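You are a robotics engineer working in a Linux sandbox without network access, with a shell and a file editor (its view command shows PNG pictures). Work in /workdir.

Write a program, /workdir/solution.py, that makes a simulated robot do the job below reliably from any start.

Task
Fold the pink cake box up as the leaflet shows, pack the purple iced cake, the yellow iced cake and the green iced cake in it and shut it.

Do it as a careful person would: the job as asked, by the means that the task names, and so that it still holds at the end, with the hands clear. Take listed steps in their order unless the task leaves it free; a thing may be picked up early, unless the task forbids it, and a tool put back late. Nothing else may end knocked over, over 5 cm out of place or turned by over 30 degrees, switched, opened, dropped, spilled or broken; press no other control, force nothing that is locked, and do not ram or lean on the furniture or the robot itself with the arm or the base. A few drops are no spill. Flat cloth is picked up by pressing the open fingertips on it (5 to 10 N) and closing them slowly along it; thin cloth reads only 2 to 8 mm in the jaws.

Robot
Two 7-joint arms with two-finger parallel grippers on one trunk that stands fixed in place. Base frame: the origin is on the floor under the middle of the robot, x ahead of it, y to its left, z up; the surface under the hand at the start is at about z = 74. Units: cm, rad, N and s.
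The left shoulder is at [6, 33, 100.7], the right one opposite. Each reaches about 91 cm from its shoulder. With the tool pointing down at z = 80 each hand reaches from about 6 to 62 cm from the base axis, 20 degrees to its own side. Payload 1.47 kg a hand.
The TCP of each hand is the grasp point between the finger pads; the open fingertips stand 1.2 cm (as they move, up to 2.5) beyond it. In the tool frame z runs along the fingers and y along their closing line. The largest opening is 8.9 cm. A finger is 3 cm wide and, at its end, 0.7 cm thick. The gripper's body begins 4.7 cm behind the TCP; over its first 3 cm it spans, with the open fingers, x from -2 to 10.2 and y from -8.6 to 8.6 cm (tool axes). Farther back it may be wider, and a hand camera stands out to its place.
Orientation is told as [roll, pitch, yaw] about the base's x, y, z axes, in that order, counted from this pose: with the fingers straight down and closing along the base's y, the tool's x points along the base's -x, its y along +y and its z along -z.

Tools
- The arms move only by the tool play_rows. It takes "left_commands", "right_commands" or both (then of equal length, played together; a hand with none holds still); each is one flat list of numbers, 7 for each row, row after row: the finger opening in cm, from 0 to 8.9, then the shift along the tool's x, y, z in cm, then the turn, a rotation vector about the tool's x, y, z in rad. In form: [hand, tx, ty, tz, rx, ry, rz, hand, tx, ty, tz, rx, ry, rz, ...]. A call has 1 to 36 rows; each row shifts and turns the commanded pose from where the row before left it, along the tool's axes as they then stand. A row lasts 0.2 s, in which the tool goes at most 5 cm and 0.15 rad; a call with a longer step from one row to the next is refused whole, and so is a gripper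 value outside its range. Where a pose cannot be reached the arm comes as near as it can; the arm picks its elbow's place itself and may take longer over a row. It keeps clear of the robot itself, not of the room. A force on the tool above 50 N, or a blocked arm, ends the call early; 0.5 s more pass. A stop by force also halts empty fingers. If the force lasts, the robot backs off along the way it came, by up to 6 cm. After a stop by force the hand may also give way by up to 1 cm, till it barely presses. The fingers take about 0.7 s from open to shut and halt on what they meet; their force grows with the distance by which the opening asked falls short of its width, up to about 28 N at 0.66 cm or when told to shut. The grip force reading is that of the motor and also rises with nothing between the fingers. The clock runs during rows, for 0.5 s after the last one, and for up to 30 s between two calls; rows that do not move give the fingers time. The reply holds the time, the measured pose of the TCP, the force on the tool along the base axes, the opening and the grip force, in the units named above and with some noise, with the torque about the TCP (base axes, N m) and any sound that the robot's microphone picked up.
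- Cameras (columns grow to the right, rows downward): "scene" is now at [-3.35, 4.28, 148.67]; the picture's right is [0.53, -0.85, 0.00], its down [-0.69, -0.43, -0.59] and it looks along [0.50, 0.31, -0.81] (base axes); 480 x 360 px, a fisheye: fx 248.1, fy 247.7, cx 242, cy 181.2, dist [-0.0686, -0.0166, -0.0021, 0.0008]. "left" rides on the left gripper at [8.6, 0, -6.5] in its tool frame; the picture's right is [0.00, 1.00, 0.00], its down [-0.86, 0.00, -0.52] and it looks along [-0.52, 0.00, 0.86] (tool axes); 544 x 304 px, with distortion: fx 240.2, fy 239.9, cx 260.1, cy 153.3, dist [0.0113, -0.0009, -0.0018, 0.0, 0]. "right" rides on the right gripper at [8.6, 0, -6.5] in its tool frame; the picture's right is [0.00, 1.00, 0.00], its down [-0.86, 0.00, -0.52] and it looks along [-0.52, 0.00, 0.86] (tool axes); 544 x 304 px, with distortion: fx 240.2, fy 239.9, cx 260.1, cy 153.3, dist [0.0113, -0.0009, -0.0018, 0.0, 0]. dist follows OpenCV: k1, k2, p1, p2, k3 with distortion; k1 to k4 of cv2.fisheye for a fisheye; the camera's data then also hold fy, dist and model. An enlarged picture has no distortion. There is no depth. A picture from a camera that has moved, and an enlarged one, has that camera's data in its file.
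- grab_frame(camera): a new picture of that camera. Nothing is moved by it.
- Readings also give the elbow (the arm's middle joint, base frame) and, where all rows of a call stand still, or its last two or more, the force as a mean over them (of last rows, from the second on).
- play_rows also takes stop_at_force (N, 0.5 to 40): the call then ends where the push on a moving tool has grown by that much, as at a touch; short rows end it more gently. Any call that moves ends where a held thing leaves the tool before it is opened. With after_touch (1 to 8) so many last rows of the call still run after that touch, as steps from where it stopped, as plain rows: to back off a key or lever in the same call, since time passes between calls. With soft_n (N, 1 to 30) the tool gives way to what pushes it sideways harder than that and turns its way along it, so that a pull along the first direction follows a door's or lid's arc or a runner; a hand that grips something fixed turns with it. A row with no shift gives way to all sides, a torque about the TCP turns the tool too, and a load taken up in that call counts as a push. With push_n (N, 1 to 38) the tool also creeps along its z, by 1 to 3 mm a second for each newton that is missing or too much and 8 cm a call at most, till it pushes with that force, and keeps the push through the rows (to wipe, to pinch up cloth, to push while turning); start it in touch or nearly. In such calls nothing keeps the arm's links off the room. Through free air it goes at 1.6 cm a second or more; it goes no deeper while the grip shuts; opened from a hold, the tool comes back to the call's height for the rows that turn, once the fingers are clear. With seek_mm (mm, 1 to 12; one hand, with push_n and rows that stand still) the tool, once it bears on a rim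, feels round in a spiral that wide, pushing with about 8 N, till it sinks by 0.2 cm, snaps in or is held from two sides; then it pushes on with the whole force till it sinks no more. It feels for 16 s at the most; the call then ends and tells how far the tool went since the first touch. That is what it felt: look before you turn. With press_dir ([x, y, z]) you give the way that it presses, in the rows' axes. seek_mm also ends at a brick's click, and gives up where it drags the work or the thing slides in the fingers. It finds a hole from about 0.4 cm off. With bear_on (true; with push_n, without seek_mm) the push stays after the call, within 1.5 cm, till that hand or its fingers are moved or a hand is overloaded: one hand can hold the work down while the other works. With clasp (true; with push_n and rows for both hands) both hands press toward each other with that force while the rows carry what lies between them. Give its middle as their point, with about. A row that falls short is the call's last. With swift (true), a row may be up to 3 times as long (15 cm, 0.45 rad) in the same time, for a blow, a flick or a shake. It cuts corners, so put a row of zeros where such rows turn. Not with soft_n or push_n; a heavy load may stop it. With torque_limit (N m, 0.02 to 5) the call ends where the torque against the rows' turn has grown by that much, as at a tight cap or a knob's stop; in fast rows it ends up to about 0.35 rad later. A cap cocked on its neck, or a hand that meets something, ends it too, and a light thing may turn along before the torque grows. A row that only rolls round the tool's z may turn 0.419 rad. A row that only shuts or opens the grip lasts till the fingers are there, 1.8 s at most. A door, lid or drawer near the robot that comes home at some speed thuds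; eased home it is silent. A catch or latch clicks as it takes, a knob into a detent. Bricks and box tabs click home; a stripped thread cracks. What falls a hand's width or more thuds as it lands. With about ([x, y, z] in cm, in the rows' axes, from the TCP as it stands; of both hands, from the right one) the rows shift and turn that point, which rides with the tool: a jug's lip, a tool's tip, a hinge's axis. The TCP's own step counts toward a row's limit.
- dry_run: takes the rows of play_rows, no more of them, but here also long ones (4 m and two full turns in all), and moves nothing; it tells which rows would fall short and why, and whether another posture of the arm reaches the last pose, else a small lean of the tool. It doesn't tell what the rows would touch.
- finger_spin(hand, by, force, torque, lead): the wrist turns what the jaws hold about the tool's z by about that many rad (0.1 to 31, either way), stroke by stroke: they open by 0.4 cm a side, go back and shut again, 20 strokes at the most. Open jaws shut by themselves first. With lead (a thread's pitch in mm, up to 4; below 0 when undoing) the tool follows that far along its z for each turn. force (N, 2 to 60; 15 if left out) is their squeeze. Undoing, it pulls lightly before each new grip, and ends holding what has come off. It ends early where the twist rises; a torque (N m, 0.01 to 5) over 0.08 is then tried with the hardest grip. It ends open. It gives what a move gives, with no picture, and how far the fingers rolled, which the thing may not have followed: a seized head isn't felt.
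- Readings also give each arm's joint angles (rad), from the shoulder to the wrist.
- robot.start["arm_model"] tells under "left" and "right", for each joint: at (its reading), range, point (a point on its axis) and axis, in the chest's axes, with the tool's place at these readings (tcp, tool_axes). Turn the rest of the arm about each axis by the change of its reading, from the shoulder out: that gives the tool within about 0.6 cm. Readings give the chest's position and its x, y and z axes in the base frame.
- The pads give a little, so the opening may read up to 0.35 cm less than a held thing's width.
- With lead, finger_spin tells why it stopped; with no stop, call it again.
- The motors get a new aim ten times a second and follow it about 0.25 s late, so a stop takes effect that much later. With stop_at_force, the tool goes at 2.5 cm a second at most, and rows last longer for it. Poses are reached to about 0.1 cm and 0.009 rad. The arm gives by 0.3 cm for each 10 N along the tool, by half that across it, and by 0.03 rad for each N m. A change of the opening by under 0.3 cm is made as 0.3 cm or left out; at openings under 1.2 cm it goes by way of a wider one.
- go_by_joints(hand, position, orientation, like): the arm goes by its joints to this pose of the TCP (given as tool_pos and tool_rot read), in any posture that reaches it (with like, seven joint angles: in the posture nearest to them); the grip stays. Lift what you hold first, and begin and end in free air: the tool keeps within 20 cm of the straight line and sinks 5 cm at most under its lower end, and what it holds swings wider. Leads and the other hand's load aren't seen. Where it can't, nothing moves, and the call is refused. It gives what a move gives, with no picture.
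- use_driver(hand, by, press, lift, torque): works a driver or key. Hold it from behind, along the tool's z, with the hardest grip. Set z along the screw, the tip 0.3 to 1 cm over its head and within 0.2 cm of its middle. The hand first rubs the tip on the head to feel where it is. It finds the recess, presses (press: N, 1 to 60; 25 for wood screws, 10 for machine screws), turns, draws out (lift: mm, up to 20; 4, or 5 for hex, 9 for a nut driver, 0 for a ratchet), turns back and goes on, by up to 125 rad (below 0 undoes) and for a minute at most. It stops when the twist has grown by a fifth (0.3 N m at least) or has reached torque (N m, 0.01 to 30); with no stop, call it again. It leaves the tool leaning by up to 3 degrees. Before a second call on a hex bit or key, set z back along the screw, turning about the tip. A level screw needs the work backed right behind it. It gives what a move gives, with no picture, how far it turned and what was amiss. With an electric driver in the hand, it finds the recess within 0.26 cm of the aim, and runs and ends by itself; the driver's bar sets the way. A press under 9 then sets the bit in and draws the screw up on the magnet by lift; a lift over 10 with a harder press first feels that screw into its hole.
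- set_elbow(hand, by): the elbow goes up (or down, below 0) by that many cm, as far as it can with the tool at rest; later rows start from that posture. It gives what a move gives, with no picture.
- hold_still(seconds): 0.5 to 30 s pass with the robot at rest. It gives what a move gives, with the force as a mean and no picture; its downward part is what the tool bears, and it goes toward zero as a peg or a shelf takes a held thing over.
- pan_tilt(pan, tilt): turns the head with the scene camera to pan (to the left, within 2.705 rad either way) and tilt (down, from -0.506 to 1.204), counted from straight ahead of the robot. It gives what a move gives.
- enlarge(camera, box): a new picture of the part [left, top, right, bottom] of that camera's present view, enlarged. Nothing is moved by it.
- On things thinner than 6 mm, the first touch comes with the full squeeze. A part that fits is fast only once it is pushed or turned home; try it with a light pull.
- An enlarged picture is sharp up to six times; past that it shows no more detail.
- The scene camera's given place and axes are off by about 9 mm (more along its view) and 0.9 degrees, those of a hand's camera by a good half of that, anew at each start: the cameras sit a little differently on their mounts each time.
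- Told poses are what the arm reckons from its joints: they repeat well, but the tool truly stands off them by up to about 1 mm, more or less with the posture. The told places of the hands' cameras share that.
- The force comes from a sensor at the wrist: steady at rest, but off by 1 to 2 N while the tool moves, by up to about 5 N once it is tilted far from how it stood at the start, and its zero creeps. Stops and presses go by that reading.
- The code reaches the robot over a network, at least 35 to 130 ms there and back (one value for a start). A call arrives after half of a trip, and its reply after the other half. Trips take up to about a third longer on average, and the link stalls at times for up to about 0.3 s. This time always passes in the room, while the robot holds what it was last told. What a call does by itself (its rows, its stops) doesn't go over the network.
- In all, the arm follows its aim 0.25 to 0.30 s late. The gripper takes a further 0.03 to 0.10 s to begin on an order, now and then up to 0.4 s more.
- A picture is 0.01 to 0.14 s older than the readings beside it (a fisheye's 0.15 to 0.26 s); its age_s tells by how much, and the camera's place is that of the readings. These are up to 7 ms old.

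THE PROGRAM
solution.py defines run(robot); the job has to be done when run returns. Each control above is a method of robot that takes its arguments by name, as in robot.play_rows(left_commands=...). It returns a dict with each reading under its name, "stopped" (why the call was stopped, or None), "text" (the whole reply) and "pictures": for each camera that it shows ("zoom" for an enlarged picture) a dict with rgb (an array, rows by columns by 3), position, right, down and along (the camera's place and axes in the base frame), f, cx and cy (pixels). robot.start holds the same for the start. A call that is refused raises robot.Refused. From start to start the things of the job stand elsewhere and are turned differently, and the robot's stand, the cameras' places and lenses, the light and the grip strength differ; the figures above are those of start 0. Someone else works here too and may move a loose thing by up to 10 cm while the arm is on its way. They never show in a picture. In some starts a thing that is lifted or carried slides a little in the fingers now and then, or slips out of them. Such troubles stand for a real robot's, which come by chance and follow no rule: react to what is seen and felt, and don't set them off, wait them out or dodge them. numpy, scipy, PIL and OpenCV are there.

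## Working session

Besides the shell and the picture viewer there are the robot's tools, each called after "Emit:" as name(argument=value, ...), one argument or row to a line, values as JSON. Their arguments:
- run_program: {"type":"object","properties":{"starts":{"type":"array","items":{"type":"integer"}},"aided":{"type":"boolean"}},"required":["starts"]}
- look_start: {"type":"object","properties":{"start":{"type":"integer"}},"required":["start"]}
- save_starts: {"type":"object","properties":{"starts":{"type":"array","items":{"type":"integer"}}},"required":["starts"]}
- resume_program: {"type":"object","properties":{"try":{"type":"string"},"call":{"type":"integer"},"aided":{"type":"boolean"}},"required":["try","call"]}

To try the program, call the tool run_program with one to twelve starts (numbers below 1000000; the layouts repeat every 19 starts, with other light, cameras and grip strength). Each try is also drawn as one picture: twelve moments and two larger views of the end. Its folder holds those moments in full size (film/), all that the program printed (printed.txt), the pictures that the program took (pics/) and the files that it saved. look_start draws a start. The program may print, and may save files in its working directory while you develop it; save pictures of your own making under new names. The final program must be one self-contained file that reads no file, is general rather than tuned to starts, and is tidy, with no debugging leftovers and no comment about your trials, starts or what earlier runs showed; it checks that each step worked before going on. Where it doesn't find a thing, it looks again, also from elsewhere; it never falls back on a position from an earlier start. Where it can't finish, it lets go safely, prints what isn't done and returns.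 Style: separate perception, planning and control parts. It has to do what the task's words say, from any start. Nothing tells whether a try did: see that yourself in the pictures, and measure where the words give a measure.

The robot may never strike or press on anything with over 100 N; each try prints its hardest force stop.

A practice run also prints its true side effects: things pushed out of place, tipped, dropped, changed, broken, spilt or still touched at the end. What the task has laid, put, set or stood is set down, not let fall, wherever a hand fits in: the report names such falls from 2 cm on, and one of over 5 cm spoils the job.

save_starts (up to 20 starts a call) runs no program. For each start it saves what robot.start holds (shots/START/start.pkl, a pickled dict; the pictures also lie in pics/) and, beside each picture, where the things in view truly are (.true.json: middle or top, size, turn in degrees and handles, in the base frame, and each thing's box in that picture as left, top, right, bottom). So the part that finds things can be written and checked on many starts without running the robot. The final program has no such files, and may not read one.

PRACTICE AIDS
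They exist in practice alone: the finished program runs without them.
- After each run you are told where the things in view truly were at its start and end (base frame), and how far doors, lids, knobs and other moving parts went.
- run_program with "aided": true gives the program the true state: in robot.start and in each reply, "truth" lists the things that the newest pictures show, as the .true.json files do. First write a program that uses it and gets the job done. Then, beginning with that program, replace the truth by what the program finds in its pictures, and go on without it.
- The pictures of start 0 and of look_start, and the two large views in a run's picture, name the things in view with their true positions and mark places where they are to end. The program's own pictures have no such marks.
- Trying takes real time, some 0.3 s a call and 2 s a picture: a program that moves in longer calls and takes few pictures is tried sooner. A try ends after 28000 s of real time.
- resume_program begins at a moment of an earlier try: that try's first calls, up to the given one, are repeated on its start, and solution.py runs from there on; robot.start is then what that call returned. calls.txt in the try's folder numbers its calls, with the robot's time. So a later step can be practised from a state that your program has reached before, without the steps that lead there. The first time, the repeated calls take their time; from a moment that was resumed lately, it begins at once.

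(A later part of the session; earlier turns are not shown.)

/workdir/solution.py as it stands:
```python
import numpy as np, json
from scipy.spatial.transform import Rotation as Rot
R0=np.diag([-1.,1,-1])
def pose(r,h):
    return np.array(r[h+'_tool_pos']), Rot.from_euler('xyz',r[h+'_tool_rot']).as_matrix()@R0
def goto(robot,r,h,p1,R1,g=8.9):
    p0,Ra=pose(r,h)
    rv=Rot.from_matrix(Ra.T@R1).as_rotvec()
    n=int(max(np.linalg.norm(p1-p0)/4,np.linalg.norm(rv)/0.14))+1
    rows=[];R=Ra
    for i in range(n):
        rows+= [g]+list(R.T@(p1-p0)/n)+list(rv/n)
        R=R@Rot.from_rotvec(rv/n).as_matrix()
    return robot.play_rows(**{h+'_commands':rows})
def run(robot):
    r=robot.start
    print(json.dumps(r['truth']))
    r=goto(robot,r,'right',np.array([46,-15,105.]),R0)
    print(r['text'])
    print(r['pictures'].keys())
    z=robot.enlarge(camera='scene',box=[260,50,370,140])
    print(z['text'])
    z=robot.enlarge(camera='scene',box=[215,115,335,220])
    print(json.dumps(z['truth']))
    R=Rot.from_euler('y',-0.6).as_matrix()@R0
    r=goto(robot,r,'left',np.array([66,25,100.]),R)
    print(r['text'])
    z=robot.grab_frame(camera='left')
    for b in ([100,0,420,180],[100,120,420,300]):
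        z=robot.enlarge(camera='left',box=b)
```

```bash
cd /workdir; ls -R runs/002_start0; cat runs/002_start0/calls.txt; cat runs/002_start0/printed.txt | cut -c1-1500
```

```text
runs/002_start0:
calls.txt
film
film.png
pics
printed.txt
solution.py

runs/002_start0/film:
00_0s.png
01_0s.png
02_0s.png
03_0s.png
04_0s.png
05_0s.png
06_5s.png
07_5s.png
08_5s.png
09_5s.png
10_5s.png
11_5s.png

runs/002_start0/pics:
000_left.json
000_left.png
000_right.json
000_right.png
000_scene.json
000_scene.png
002_zoom.json
002_zoom.png
003_zoom.json
003_zoom.png
005_left.json
005_left.png
006_zoom.json
006_zoom.png
007_zoom.json
007_zoom.png
1 1.7 s play_rows
2 1.7 s enlarge
3 1.8 s enlarge
4 4.7 s play_rows
5 4.8 s grab_frame
6 4.8 s enlarge
7 4.9 s enlarge
[{"name": "pink cake box", "centre": [50.2, 24.1, 74.1], "size": [17.3, 13.3, 0.3], "yaw": -59.0, "tilt": 0, "foot_top_z": [74.0, 74.3]}, {"name": "purple iced cake", "centre": [42.5, 46.2, 75.2], "size": [5.9, 4.3, 2.5], "yaw": 139.0, "tilt": 0, "foot_top_z": [74.0, 76.5]}, {"name": "pink cake box inside", "top": [50.4, 24.2, 74.3], "size": [14.6, 9.6], "yaw": -59.0}, {"name": "yellow iced cake", "centre": [53.6, 49.2, 75.2], "size": [5.9, 4.3, 2.5], "yaw": 144.0, "tilt": 0, "foot_top_z": [74.0, 76.5]}, {"name": "green iced cake", "centre": [64.0, 7.0, 75.2], "size": [5.9, 4.3, 2.5], "yaw": 148.0, "tilt": 0, "foot_top_z": [74.0, 76.5]}, {"name": "pink cake box right front ear", "centre": [47.9, 10.2, 74.1], "handles": [[45.9, 9.5, 74.1]], "moves": "turns", "axis": [-0.51, 0.86, 0.0], "pivot": [50.3, 11.5, 74.1], "now": -0.0, "shut_open": [90.0, 0.0]}, {"name": "pink cake box right side", "centre": [55.7, 14.8, 74.1], "moves": "turns", "axis": [-0.86, -0.51, 0.0], "pivot": [54.6, 16.7, 74.1], "now": 0.0, "shut_open": [90.0, 0.0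]}, {"name": "pink cake box inner wall", "centre": [38.4, 17.1, 74.1], "handles": [[37.2, 16.5, 74.1]], "moves": "turns", "axis": [-0.51, 0.86, 0.0], "pivot": [40.2, 18.2, 74.1], "now": 0.0, "shut_open": [90.0, 0.0]}, {"name": "pink cake box wall top", "centre": [40.5, 18.4, 74.1], "moves": "turns", "axis": [-0.51, 0.86, 0.0], "pivot": [40.8, 18.6, 74.1], "now": -0.0, "shut_open": [90.0, 0.0]}, {"name": "pink cake box front wall", "centre": [42.6, 19.6,
time: 1.7
left_tool_pos: [29.35, 43.58, 100.01]
left_tool_rot: [0.0, 0.0, -0.002]
left_contact_force: [-0.1, 0.2, 0.0]
left_moment: [-0.03, -0.01, 0.0]
left_grip_width: 8.89
left_gripper_force: 0.1
left_joint angles: [-0.942, -0.86, 0.379, 2.583, 0.29, 1.391, 2.4]
left_elbow: [-3.6, 16.48, 123.49]
right_tool_pos: [46.04, -15.03, 105.03]
right_tool_rot: [0.003, -0.002, 0.0]
right_contact_force: [0.4, -0.1, -0.5]
right_moment: [0.01, 0.06, 0.0]
right_grip_width: 8.89
right_gripper_force: 0.2
right_joint angles: [0.346, -0.141, 0.07, 1.955, 0.012, 1.323, -2.73]
right_elbow: [6.9, -32.32, 130.4]
right joints allow a turn about the tool's z of: [5.76, -0.349]
chest position: [0.01, -0.0, 100.69]
chest axes: [[1.0, -0.0001, 0.0], [0.0001, 1.0, 0.0], [0.0, 0.0, 1.0]]
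head pan, tilt: [0.559, 0.941]
dict_keys([])
3.16 times; it has an f, cx and cy of its own
[{"name": "pink cake box", "centre": [50.2, 24.1, 74.1], "size": [17.3, 13.3, 0.3], "yaw": -59.0, "tilt": 0, "foot_top_z": [74.0, 74.3]}, {"name": "purple iced cake", "centre": [42.5, 46.2, 75.2], "size": [5.9, 4.3, 2.5], "yaw": 139.0, "tilt": 0, "foot_top_z": [74.0, 76.5]}, {"name": "pink cake box inside", "top": [50.4, 24.2, 74.3], "size": [14.6, 9.6], "yaw": -59.0}, {"name": "yellow iced cake", "centre": [53.6, 49.2, 75.2], "size": [5.9, 4.3, 2.5], "yaw": 144.0, "tilt": 0, "foot_top_z": [74.0, 76.5]}, {"name": "green iced cake", "centre": [64.0, 7.0, 75.2], "size": [5.9, 4.3, 2.5], "yaw": 148.0, "tilt": 0, "foot_top_z": [74.0, 76.5]}, {"name": "pink cake box left front ear", "centre": [36.9, 28.8, 74.1], "handles": [[35.6, 27.0, 74.1]], "moves": "turns", "axis": [-0.51, 0.86, 0.0], "pivot": [39.2, 30.3, 74.1], "now": -0.0, "shut_open": [90.0, 0.0]}, {"name": "pink cake box left side", "centre": [44.7, 33.4, 74.1], "moves": "turns", "axis": [0.86, 0.51, 0.0], "pivot": [45.8, 31.6, 74.1], "now": 0.0, "shut_open": [90.0, 0.0]}, {"name": "napkin", "centre": [63.0, -24.4, 75.9], "corners": [[52.5, -22.7, 74.1], [59.2, -33.4, 74.8], [75.9, -31.5, 74.1], [71.1, -16.9, 76.0]], "top_z": 80.5, "own_corners": [[61.6, -27.1, 74.0], [52.5, -22.7, 74.1], [61.8, -15.9, 74.6], [75.9, -31.5, 74.1]], "lies_open": 0.24}, {"name": "pink cake box left back ear", "centre": [52.3, 37.9, 74.1], "handles": [[54.3, 38.0, 74.1]], "moves": "turns", "axis": [0.51, -0.86, 0.0], "pivot": [50.1, 36.7, 74
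time: 4.7
left_tool_pos: [66.04, 25.07, 100.08]
left_tool_rot: [-0.005, -0.599, 0.007]
left_contact_force: [0.7, -0.5, 0.3]
left_moment: [0.11, 0.07, 0.05]
left_grip_width: 8.89
left_gripper_force: 0.1
left_joint angles: [-1.696, -0.426, 1.761, 2.044, 0.684, 0.482, 2.831]
left_elbow: [12.81, 20.8, 127.0]
right_tool_pos: [46.03, -15.02, 105.04]
right_tool_rot: [0.002, -0.002, 0.0]
right_contact_force: [0.5, -0.3, -0.4]
right_moment: [0.05, 0.08, -0.01]
right_grip_width: 8.89
right_gripper_force: 0.0
right_joint angles: [0.346, -0.14, 0.07, 1.955, 0.01, 1.325, -2.728]
right_elbow: [6.9, -32.32, 130.4]
left joints allow a turn about the tool's z of: [6.283, -0.524]
chest position: [0.01, -0.0, 100.69]
chest axes: [[1.0, 0.0, 0.0], [0.0, 1.0, 0.0], [0.0, 0.0, 1.0]]
head pan, tilt: [0.559, 0.941]
```

View /workdir/runs/002_start0/film.png

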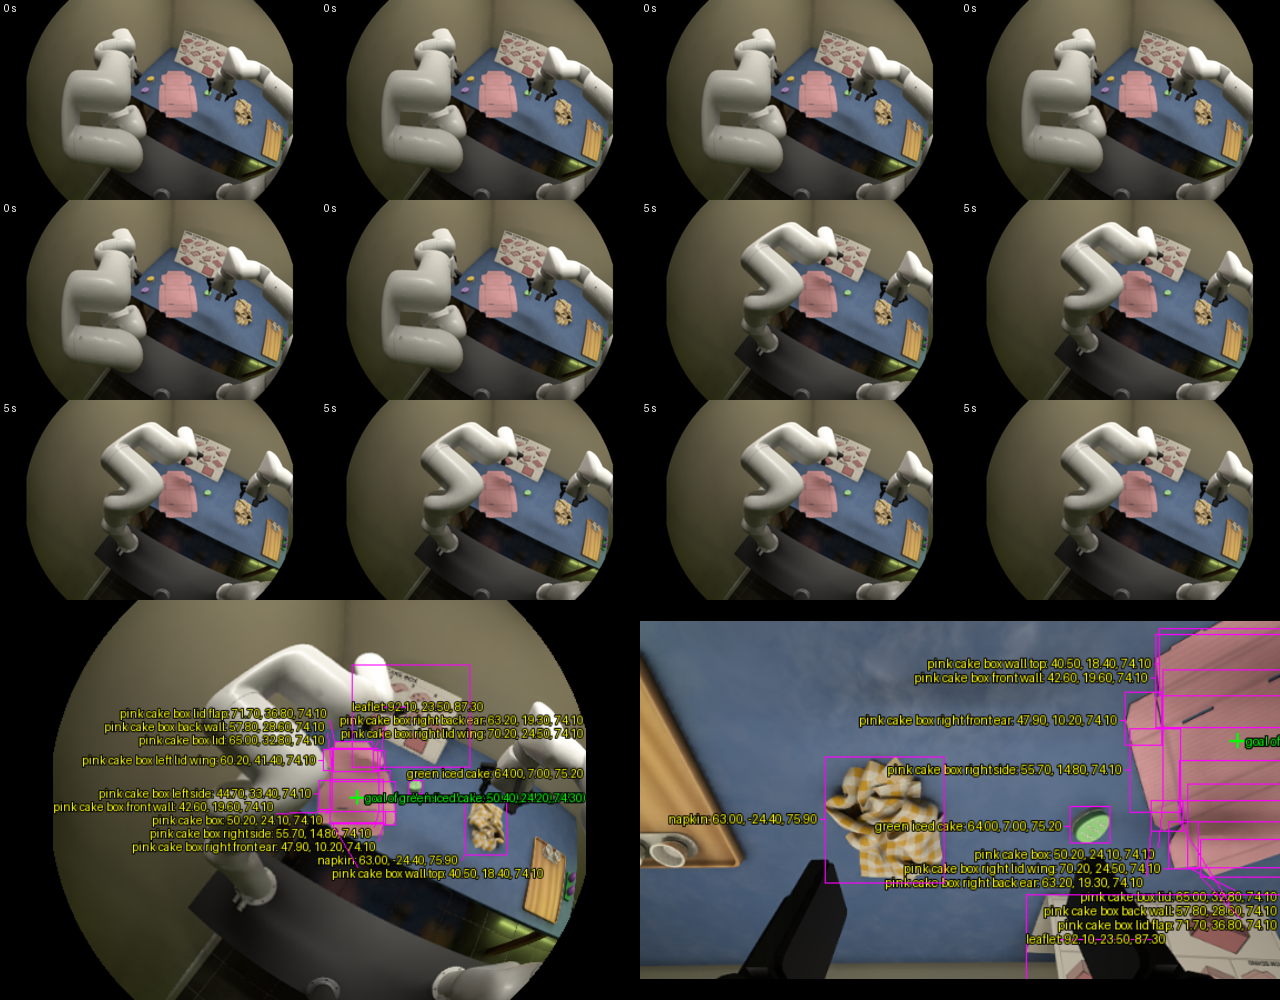

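```bash
cd /workdir; python3 -c "
from PIL import Image
d='runs/002_start0/pics/'
ims=[Image.open(d+n) for n in ['002_zoom.png','003_zoom.png','005_left.png','006_zoom.png','007_zoom.png']]
print([i.size for i in ims])
W=Image.new('RGB',(1800,1500))
W.paste(ims[0].resize((900,int(900*ims[0].size[1]/ims[0].size[0])),Image.LANCZOS),(0,0))
W.paste(ims[1].resize((900,int(900*ims[1].size[1]/ims[1].size[0])),Image.LANCZOS),(900,0))
W.paste(ims[2].rotate(180).resize((900,503),Image.LANCZOS),(0,800))
W.paste(ims[4].rotate(180).resize((900,503),Image.LANCZOS),(900,800))
W.save('/tmp/a.png')
"
```

```text
[(480, 480), (480, 480), (544, 304), (544, 307), (544, 307)]
```

View /tmp/a.png

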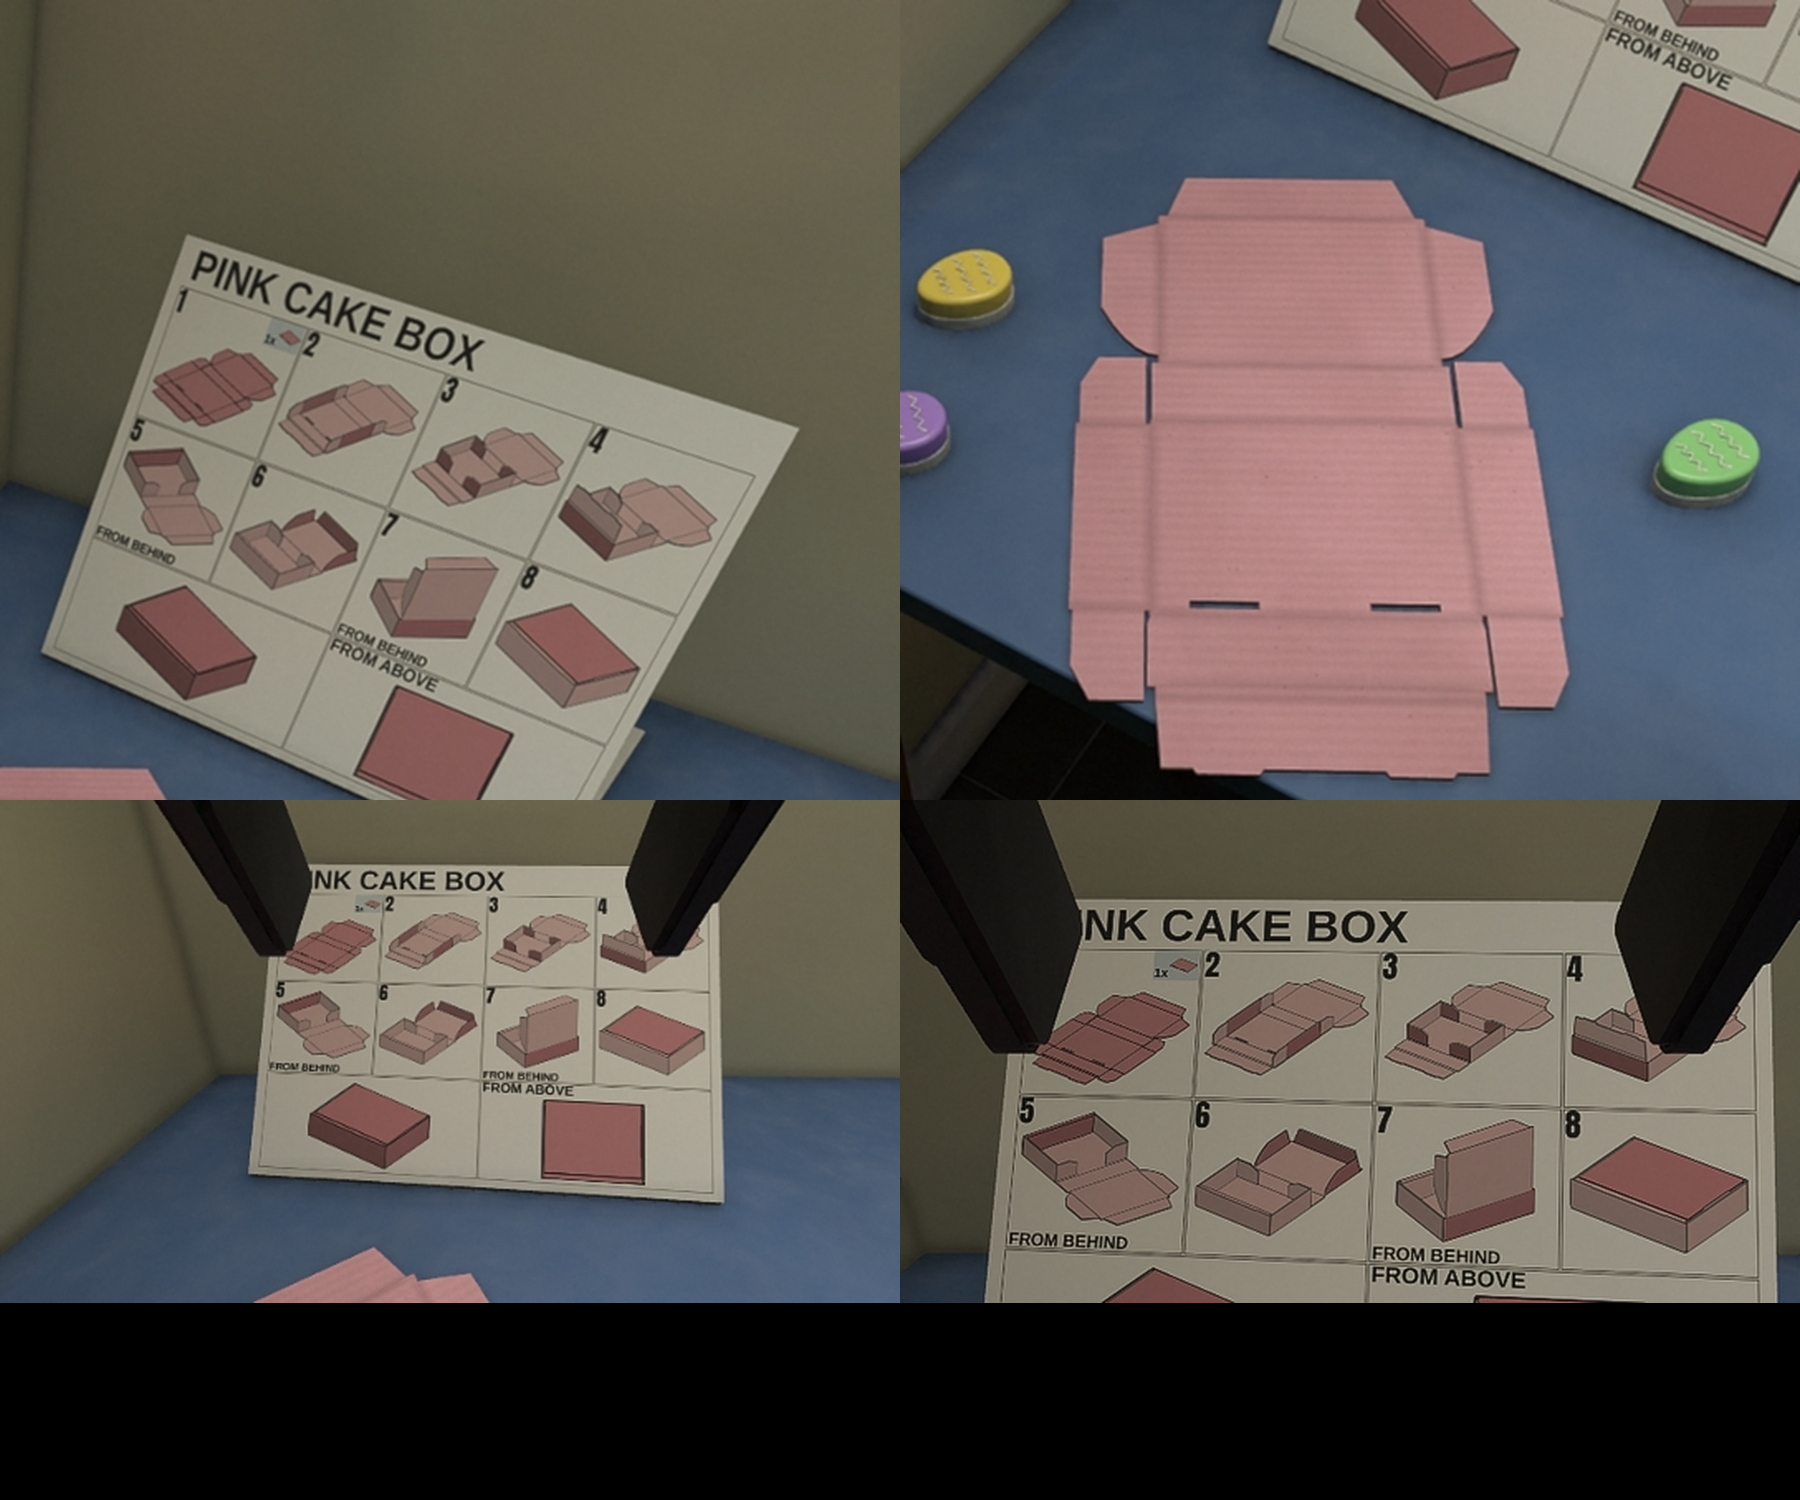

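```bash
mkdir -p /workdir/dev && cd /workdir/dev && cat > lib0.py <<'EOF'
import numpy as np, json, pickle
from scipy.spatial.transform import Rotation as Rot
R0=np.diag([-1.,1,-1])
def rot(ax,a): return Rot.from_rotvec(np.array(ax,float)/np.linalg.norm(ax)*a).as_matrix()
def Rx(a): return rot([1,0,0],a)
def Ry(a): return rot([0,1,0],a)
def Rz(a): return rot([0,0,1],a)
D=np.pi/180
class Bot:
    def __init__(s,robot):
        s.robot=robot; s.r=robot.start; s.g={h:min(8.9,s.r[h+'_grip_width']) for h in('left','right')}
        s.truth={}; s.upd(s.r)
    def upd(s,r):
        if 'left_tool_pos' in r: s.r=r
        for t in r.get('truth',[]) or []: s.truth[t['name'].replace('pink cake box ','')]=t
        return r
    def pose(s,h):
        r=s.r
        return np.array(r[h+'_tool_pos']), Rot.from_euler('xyz',r[h+'_tool_rot']).as_matrix()@R0
    def rows(s,h,path):
        p,R=s.pose(h); out=[]
        for q,S,g in path:
            out+=[float(g)]+list(R.T@(q-p))+list(Rot.from_matrix(R.T@S).as_rotvec()); p,R=q,S
        return [float(v) for v in out]
    def line(s,h,ways,v=4.,w=0.14):
        p,R=s.pose(h); path=[]
        for way in ways:
            q=np.array(way[0],float); S=way[1] if len(way)>1 and way[1] is not None else R
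            if len(way)>2: s.g[h]=way[2]
            rv=Rot.from_matrix(R.T@S).as_rotvec()
            n=int(max(np.linalg.norm(q-p)/v,np.linalg.norm(rv)/w))+1
            for i in range(1,n+1): path.append((p+(q-p)*i/n,R@Rot.from_rotvec(rv*i/n).as_matrix(),s.g[h]))
            p,R=q,S
        return path
    def play(s,paths,**kw):
        n=max(len(p) for p in paths.values())
        paths={h:p+[p[-1]]*(n-len(p)) for h,p in paths.items()}
        for i in range(0,n,36):
            r=s.upd(s.robot.play_rows(**{h+'_commands':s.rows(h,p[i:i+36]) for h,p in paths.items()},**kw))
            if r['stopped']:
                print('  stopped:',r['stopped']); break
        return r
    def go(s,h,*ways,v=4.,w=0.14,**kw):
        return s.play({h:s.line(h,ways,v,w)},**kw)
    def show(s,h,tag=''):
        r=s.r; print(tag,h,r[h+'_tool_pos'],r[h+'_tool_rot'],'F',r[h+'_contact_force'],'M',r[h+'_moment'],'g',r[h+'_grip_width'])
    def frame(s,c): return s.upd(s.robot.grab_frame(camera=c))
    def zoom(s,c,box): return s.upd(s.robot.enlarge(camera=c,box=[float(b) for b in box]))
EOF
cat > e1.py <<'EOF'
def run(robot):
    b=Bot(robot)
    c=np.array([50.2,24.1,74]); B=Rz(-59*D)
    b.go('right',([46,-20,105],R0))
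    # camera straight down
    k=0
    for y in (-8,4,18):
        R=Rz(31*D)@Ry(31.2*D)@R0
        cam=c+B@np.array([0,y,24.])
        b.go('left',(cam-R@np.array([8.6,0,-6.5]),R,8.9))
        b.frame('left')
        for box in ([100,50,270,200],[250,50,420,200]): b.zoom('left',box)
    # look at the right gripper
    R=Rz(-90*D)@Ry(-58.8*D)@R0
    b.go('left',([50,25,105],Rz(-45*D)@R0))
    b.go('left',(np.array([46,12,100])-R@np.array([8.6,0,-6.5]),R))
    b.show('left')
    b.go('right',([46,-12,98],R0,0))
    b.go('right',([46,-12,98],R0,0))
    b.frame('left');b.zoom('left',[190,90,330,230])
    b.go('right',([46,-12,98],Rz(90*D)@R0,0))
    b.show('right')
    b.frame('left');b.zoom('left',[190,90,330,230])
    b.go('right',([46,-12,98],Rz(90*D)@R0,4))
    b.frame('left');b.zoom('left',[190,90,330,230])
    b.go('right',([46,-12,98],Rz(90*D)@R0,8.9))
    b.frame('left');b.zoom('left',[160,90,360,230])
    for g in (8.9,6,4,2,0):
        b.go('right',([46,-8,78],R0,g))
        r=b.go('right',([46,-8,74.5],R0,g),v=0.2,stop_at_force=3)
        b.show('right',g)
        b.upd(robot.hold_still(seconds=0.5)); b.show('right','  ')
        b.upd(robot.play_rows(right_commands=[g,0,0,0,0,0,0]*3)); b.show('right','  ')
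    print(r['text'])
    p,R=b.pose('right')
    for i in range(4):
        b.upd(robot.play_rows(right_commands=[0,0,0,0.1,0,0,0]+[0,0,0,0,0,0,0]*2)); b.show('right','  +0.1')
    b.go('right',([46,-8,90],R0,g))
EOF
cat lib0.py e1.py > ../solution.py
```

```text
(no output)
```

Emit:
run_program(
  starts=[0],
)

```text
start 0: the program ran to its end; ended at 64 s after 53 calls; force stops 0; side effects: none; picture: runs/003_start0/film.png
truly, at the start (base frame, cm): pink cake box middle [50.2, 24.1, 74.1], turned -59.0 degrees; purple iced cake middle [42.5, 46.2, 75.2], turned 139.0 degrees; pink cake box inside top [50.4, 24.2, 74.3], turned -59.0 degrees; yellow iced cake middle [53.6, 49.2, 75.2], turned 144.0 degrees; green iced cake middle [64.0, 7.0, 75.2], turned 148.0 degrees; pink cake box right front ear middle [47.9, 10.2, 74.1], turned to -0.0 degrees (shut 90.0, open 0.0); pink cake box right side middle [55.7, 14.8, 74.1], turned to 0.0 degrees (shut 90.0, open 0.0); pink cake box inner wall middle [38.4, 17.1, 74.1], turned to 0.0 degrees (shut 90.0, open 0.0); pink cake box wall top middle [40.5, 18.4, 74.1], turned to -0.0 degrees (shut 90.0, open 0.0); pink cake box front wall middle [42.6, 19.6, 74.1], turned to -0.0 degrees (shut 90.0, open 0.0); pink cake box left front ear middle [36.9, 28.8, 74.1], turned to -0.0 degrees (shut 90.0, open 0.0); pink cake box left side middle [44.7, 33.4, 74.1], turned to 0.0 degrees (shut 90.0, open 0.0); pink cake box right back ear middle [63.2, 19.3, 74.1], turned to 0.0 degrees (shut 90.0, open 0.0); pink cake box left back ear middle [52.3, 37.9, 74.1], turned to 0.0 degrees (shut 90.0, open 0.0); napkin middle [63.0, -24.4, 75.9], its own corners [[61.6, -27.1, 74.0], [52.5, -22.7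, 74.1], [61.8, -15.9, 74.6], [75.9, -31.5, 74.1]], 24% lying open; pink cake box back wall middle [57.8, 28.6, 74.1], turned to -0.0 degrees (shut 90.0, open 0.0)
truly, at the end (base frame, cm): pink cake box middle [50.2, 24.1, 74.1], turned -59.0 degrees; purple iced cake middle [42.5, 46.2, 75.2], turned 139.0 degrees; pink cake box inside top [50.4, 24.2, 74.3], turned -59.0 degrees; yellow iced cake middle [53.6, 49.2, 75.2], turned 144.0 degrees; green iced cake middle [64.0, 7.0, 75.2], turned 148.0 degrees; pink cake box right front ear middle [47.9, 10.2, 74.1], turned to -0.0 degrees (shut 90.0, open 0.0); napkin middle [63.0, -24.4, 75.9], its own corners [[61.6, -27.1, 74.0], [52.5, -22.7, 74.1], [61.8, -15.9, 74.6], [75.9, -31.5, 74.1]], 24% lying open; pink cake box right side middle [55.7, 14.8, 74.1], turned to 0.0 degrees (shut 90.0, open 0.0); pink cake box inner wall middle [38.4, 17.1, 74.1], turned to 0.0 degrees (shut 90.0, open 0.0); pink cake box wall top middle [40.5, 18.4, 74.1], turned to -0.0 degrees (shut 90.0, open 0.0); pink cake box front wall middle [42.6, 19.6, 74.1], turned to -0.0 degrees (shut 90.0, open 0.0); pink cake box right back ear middle [63.2, 19.3, 74.1], turned to 0.0 degrees (shut 90.0, open 0.0); pink cake box left front ear middle [36.9, 28.8, 74.1], turned to -0.0 degrees (shut 90.0, open 0.0); pink cake box back wall middle [57.8, 28.6, 74.1], turned to -0.0 degrees (shut 90.0, open 0.0); pink cake box left side middle [44.7, 33.4, 74.1], turned to 0.0 degrees (shut 90.0, open 0.0); pink cake box right lid wing middle [70.2, 24.5, 74.1], turned to 0.0 degrees (shut 90.0, open 0.0)
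truly, parts that move: pink cake box right front ear turns from 90 (shut) to 0 (open) degrees: -0 at the start, -0 to -0 on the way, -0 at the end; pink cake box right side turns from 90 (shut) to 0 (open) degrees: 0 at the start, 0 to 0 on the way, 0 at the end; pink cake box inner wall turns from 90 (shut) to 0 (open) degrees: 0 at the start, 0 to 0 on the way, 0 at the end; pink cake box wall top turns from 90 (shut) to 0 (open) degrees: -0 at the start, -0 to -0 on the way, -0 at the end; pink cake box front wall turns from 90 (shut) to 0 (open) degrees: -0 at the start, -0 to -0 on the way, -0 at the end; pink cake box left front ear turns from 90 (shut) to 0 (open) degrees: -0 at the start, -0 to -0 on the way, -0 at the end; pink cake box left side turns from 90 (shut) to 0 (open) degrees: 0 at the start, 0 to 0 on the way, 0 at the end; pink cake box right back ear turns from 90 (shut) to 0 (open) degrees: 0 at the start, 0 to 0 on the way, 0 at the end

   right [46.07, -8.02, 76.44] [-0.002, 0.0, -0.002] F [0.0, -0.4, 0.4] M [0.04, 0.04, 0.0] g 3.99
   right [46.07, -8.02, 76.44] [-0.002, 0.0, -0.002] F [0.0, -0.2, 0.4] M [0.02, 0.03, 0.0] g 3.99
  stopped: stopped in row 10 (right hand): the force on the tool changed by as much as was asked; the commanded pose now lies on the row's line, as far along as the tool got
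2 right [45.99, -7.95, 76.55] [0.0, 0.0, -0.002] F [0.0, -0.4, -0.3] M [0.08, 0.03, 0.01] g 1.99
   right [45.92, -8.02, 76.54] [0.0, 0.0, -0.002] F [0.2, -0.2, -0.9] M [0.04, 0.03, 0.01] g 1.99
   right [45.93, -8.02, 76.54] [0.0, 0.0, -0.002] F [0.1, -0.4, -0.8] M [0.06, 0.03, 0.01] g 1.99
  stopped: stopped in row 10 (right hand): the force on the tool changed by as much as was asked; the commanded pose now lies on the row's line, as far along as the tool got
0 right [46.06, -7.99, 76.45] [-0.002, 0.0, 0.007] F [0.3, -0.1, 0.2] M [0.01, 0.07, 0.0] g 0.0
   right [46.07, -7.99, 76.45] [-0.002, 0.0, 0.007] F [0.1, 0.0, -0.1] M [-0.01, 0.02, 0.0] g 0.0
   right [46.07, -7.99, 76.45] [-0.002, 0.0, 0.007] F [0.3, -0.1, -0.2] M [0.02, 0.04, 0.0] g 0.0
time: 55.0
left_tool_pos: [46.01, 2.02, 104.03]
left_tool_rot: [0.003, -1.025, -1.569]
left_contact_force: [0.2, 0.0, 0.4]
left_moment: [0.03, 0.0, -0.08]
left_grip_width: 8.89
left_gripper_force: 0.2
left_joint angles: [-1.545, -1.395, 1.126, 2.278, 2.154, 2.325, 1.332]
left_elbow: [10.0, 4.39, 108.11]
right_tool_pos: [46.06, -7.99, 76.45]
right_tool_rot: [-0.002, 0.0, 0.007]
right_contact_force: [0.3, -0.1, 0.2]
right_moment: [0.01, 0.07, 0.0]
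right_grip_width: 0.0
right_gripper_force: 22.7
right_joint angles: [2.436, -1.639, -1.527, 2.115, -1.606, 1.644, -1.74]
right_elbow: [31.68, -47.89, 98.9]
right joints allow a turn about the tool's z of: [4.712, -1.222]
chest position: [0.01, -0.0, 100.69]
chest axes: [[1.0, 0.0, 0.0], [0.0, 1.0, 0.0], [0.0, 0.0, 1.0]]
head pan, tilt: [0.559, 0.941]
stopped in row 10 (right hand): the force on the tool changed by as much as was asked; the commanded pose now lies on the row's line, as far along as the tool got
  +0.1 right [46.07, -7.99, 76.45] [0.0, 0.0, 0.007] F [0.1, -0.2, 2.1] M [0.0, 0.06, -0.01] g 0.0
  +0.1 right [46.07, -7.99, 76.45] [0.0, 0.0, 0.007] F [-0.7, -0.8, 4.2] M [-0.03, 0.05, -0.01] g 0.0
  +0.1 right [46.07, -7.99, 76.45] [0.0, 0.0, 0.007] F [-1.1, -1.5, 6.0] M [-0.02, 0.07, 0.0] g 0.0
  +0.1 right [46.07, -7.99, 76.45] [0.0, 0.0, 0.007] F [-1.6, -1.9, 7.9] M [-0.07, 0.1, -0.01] g 0.0
```

```bash
cd /workdir; head -24 runs/003_start0/printed.txt | cut -c1-130; ls runs/003_start0/pics/*.png; cat > dev/mont.py <<'EOF'
import sys
from PIL import Image, ImageDraw
def mont(files,cols,w=None,out='/tmp/a.png',rot=0):
    ims=[Image.open(f).convert('RGB') for f in files]
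    if rot: ims=[i.rotate(rot,expand=True) for i in ims]
    if w: ims=[i.resize((w,int(w*i.size[1]/i.size[0])),Image.LANCZOS) for i in ims]
    cw=max(i.size[0] for i in ims); rows=[ims[k:k+cols] for k in range(0,len(ims),cols)]
    hs=[max(i.size[1] for i in r) for r in rows]
    W=Image.new('RGB',(cw*cols,sum(hs))); d=ImageDraw.Draw(W); y=0;k=0
    for r,h in zip(rows,hs):
        for j,i in enumerate(r):
            W.paste(i,(j*cw,y)); f=files[k].split('/'); d.text((j*cw+3,y+3),(f[-3][-12:]+' ' if len(f)>2 else '')+f[-1],fill=(255,255,0)); k+=1
        y+=h
    W.save(out)
if __name__=='__main__':
    mont(sys.argv[3:],int(sys.argv[1]),int(sys.argv[2]) or None)
EOF
python3 dev/mont.py 4 0 $(ls runs/003_start0/pics/*.png | tail -8)
```

```text
 left [46.03, 1.95, 104.03] [0.003, -1.025, -1.571] F [0.2, -0.2, 0.6] M [0.06, 0.0, -0.09] g 8.89
 right [45.83, -11.96, 98.02] [0.0, -0.004, 1.366] F [0.3, -0.4, -0.5] M [0.04, 0.05, 0.0] g 0.0
  stopped: stopped in row 17 (right hand): the force on the tool changed by as much as was asked; the commanded pose now lies on t
8.9 right [45.94, -7.97, 75.24] [-0.002, 0.0, -0.002] F [0.3, -0.7, 1.0] M [0.05, 0.08, 0.01] g 8.89
   right [45.94, -7.96, 75.24] [-0.002, 0.0, -0.002] F [0.5, -0.6, 0.7] M [0.06, 0.09, 0.01] g 8.89
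   right [45.94, -7.96, 75.24] [-0.002, 0.0, -0.002] F [0.6, -0.4, 0.7] M [0.04, 0.1, 0.0] g 8.89
  stopped: stopped in row 12 (right hand): the force on the tool changed by as much as was asked; the commanded pose now lies on t
6 right [45.94, -8.05, 76.12] [0.0, -0.004, 0.007] F [0.2, -0.4, 0.4] M [0.02, 0.07, 0.01] g 5.98
   right [45.94, -8.04, 76.12] [0.0, -0.004, 0.007] F [0.2, -0.4, 0.0] M [0.03, 0.06, 0.01] g 5.98
   right [45.94, -8.04, 76.12] [0.0, -0.004, 0.007] F [0.3, -0.3, 0.1] M [0.02, 0.08, 0.01] g 5.98
  stopped: stopped in row 10 (right hand): the force on the tool changed by as much as was asked; the commanded pose now lies on t
4 right [46.06, -8.02, 76.44] [-0.002, 0.0, -0.002] F [0.0, -0.5, 0.6] M [0.04, 0.02, 0.0] g 3.99
   right [46.07, -8.02, 76.44] [-0.002, 0.0, -0.002] F [0.0, -0.4, 0.4] M [0.04, 0.04, 0.0] g 3.99
   right [46.07, -8.02, 76.44] [-0.002, 0.0, -0.002] F [0.0, -0.2, 0.4] M [0.02, 0.03, 0.0] g 3.99
  stopped: stopped in row 10 (right hand): the force on the tool changed by as much as was asked; the commanded pose now lies on t
2 right [45.99, -7.95, 76.55] [0.0, 0.0, -0.002] F [0.0, -0.4, -0.3] M [0.08, 0.03, 0.01] g 1.99
   right [45.92, -8.02, 76.54] [0.0, 0.0, -0.002] F [0.2, -0.2, -0.9] M [0.04, 0.03, 0.01] g 1.99
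   right [45.93, -8.02, 76.54] [0.0, 0.0, -0.002] F [0.1, -0.4, -0.8] M [0.06, 0.03, 0.01] g 1.99
  stopped: stopped in row 10 (right hand): the force on the tool changed by as much as was asked; the commanded pose now lies on t
0 right [46.06, -7.99, 76.45] [-0.002, 0.0, 0.007] F [0.3, -0.1, 0.2] M [0.01, 0.07, 0.0] g 0.0
   right [46.07, -7.99, 76.45] [-0.002, 0.0, 0.007] F [0.1, 0.0, -0.1] M [-0.01, 0.02, 0.0] g 0.0
   right [46.07, -7.99, 76.45] [-0.002, 0.0, 0.007] F [0.3, -0.1, -0.2] M [0.02, 0.04, 0.0] g 0.0
time: 55.0
left_tool_pos: [46.01, 2.02, 104.03]
runs/003_start0/pics/000_left.png
runs/003_start0/pics/000_right.png
runs/003_start0/pics/000_scene.png
runs/003_start0/pics/003_left.png
runs/003_start0/pics/004_zoom.png
runs/003_start0/pics/006_zoom.png
runs/003_start0/pics/008_left.png
runs/003_start0/pics/009_zoom.png
runs/003_start0/pics/010_zoom.png
runs/003_start0/pics/012_left.png
runs/003_start0/pics/013_zoom.png
runs/003_start0/pics/014_zoom.png
runs/003_start0/pics/021_left.png
runs/003_start0/pics/022_zoom.png
runs/003_start0/pics/025_left.png
runs/003_start0/pics/026_zoom.png
runs/003_start0/pics/028_left.png
runs/003_start0/pics/029_zoom.png
runs/003_start0/pics/031_left.png
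runs/003_start0/pics/032_zoom.png
```

View /tmp/a.png

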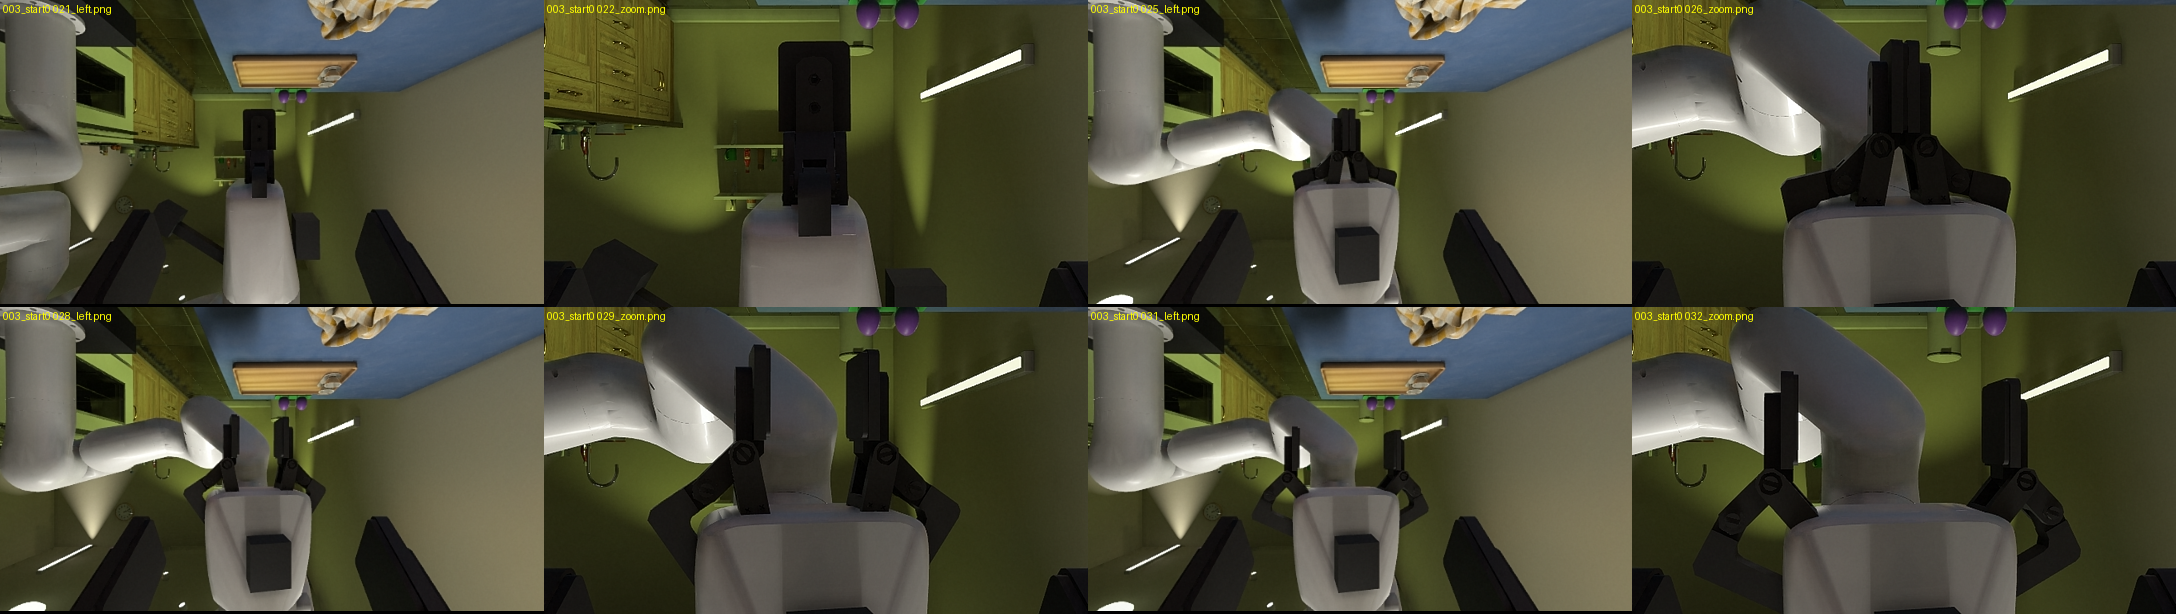

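```bash
cd /workdir; cat > dev/cam.py <<'EOF'
import numpy as np, json, cv2
def load(f):
    c=json.load(open(f[:-4]+'.json')); c['rgb']=cv2.imread(f)[...,::-1].copy()
    for k in('position','right','down','along'): c[k]=np.array(c[k])
    return c
def project(c,P):
    d=np.asarray(P,float)-c['position']; x,y,z=d@c['right'],d@c['down'],d@c['along']
    z=np.maximum(z,1e-6); a,b=x/z,y/z; r2=a*a+b*b
    if c.get('model')=='fisheye':
        r=np.sqrt(r2)+1e-12;t=np.arctan(r);k=c['dist'];s=t*(1+k[0]*t**2+k[1]*t**4+k[2]*t**6+k[3]*t**8)/r;a,b=a*s,b*s
    elif c.get('dist') is not None:
        k1,k2,p1,p2,k3=c['dist'];s=1+k1*r2+k2*r2**2+k3*r2**3
        a,b=a*s+2*p1*a*b+p2*(r2+2*a*a),b*s+p1*(r2+2*b*b)+2*p2*a*b
    return np.stack([c['f']*a+c['cx'],c.get('fy',c['f'])*b+c['cy']],-1)
def ortho(c,o,yaw,xr,yr,z,s):
    X,Y=np.meshgrid(np.arange(xr[0],xr[1],1/s),np.arange(yr[1],yr[0],-1/s))
    ca,sa=np.cos(yaw),np.sin(yaw)
    P=np.stack([o[0]+ca*X-sa*Y,o[1]+sa*X+ca*Y,0*X+z],-1)
    uv=project(c,P).astype(np.float32)
    return cv2.remap(c['rgb'],uv[...,0],uv[...,1],cv2.INTER_CUBIC)
EOF
cat runs/003_start0/pics/004_zoom.json; echo; cd dev; python3 -c "
from cam import *
s=36
outs=[]
for n in ['003_left','008_left','012_left']:
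    c=load(f'../runs/003_start0/pics/{n}.png')
    outs.append(ortho(c,[50.2,24.1],np.radians(-59),(-15,15),(-18,29),74.25,s))
H=outs[0].shape[0]
im=outs[1].copy(); im[int((29+3)*s):]=outs[0][int((29+3)*s):]; im[:int((29-9)*s)]=outs[2][:int((29-9)*s)]
for x in range(-14,15,2): cv2.line(im,((x+15)*s,0),((x+15)*s,H),(255,255,255) if x else (0,255,0),1) if x%4==0 else 0; cv2.putText(im,str(x),((x+15)*s,12),0,.45,(255,255,0))
for y in range(-16,29,2): cv2.line(im,(0,(29-y)*s),(30*s,(29-y)*s),(255,255,255) if y else (0,255,0),1) if y%4==0 else 0; cv2.putText(im,str(y),(0,(29-y)*s),0,.45,(255,255,0))
cv2.imwrite('/tmp/a.png',im[...,::-1])
"
```

```text
{"position": [43.28, 20.01, 97.74], "right": [-0.5113, 0.8594, -0.0007], "down": [0.8594, 0.5113, -0.0034], "along": [-0.0025, -0.0023, -1.0], "f": 492.5, "cx": 425.2, "cy": 211.1, "age_s": 0.051}
```

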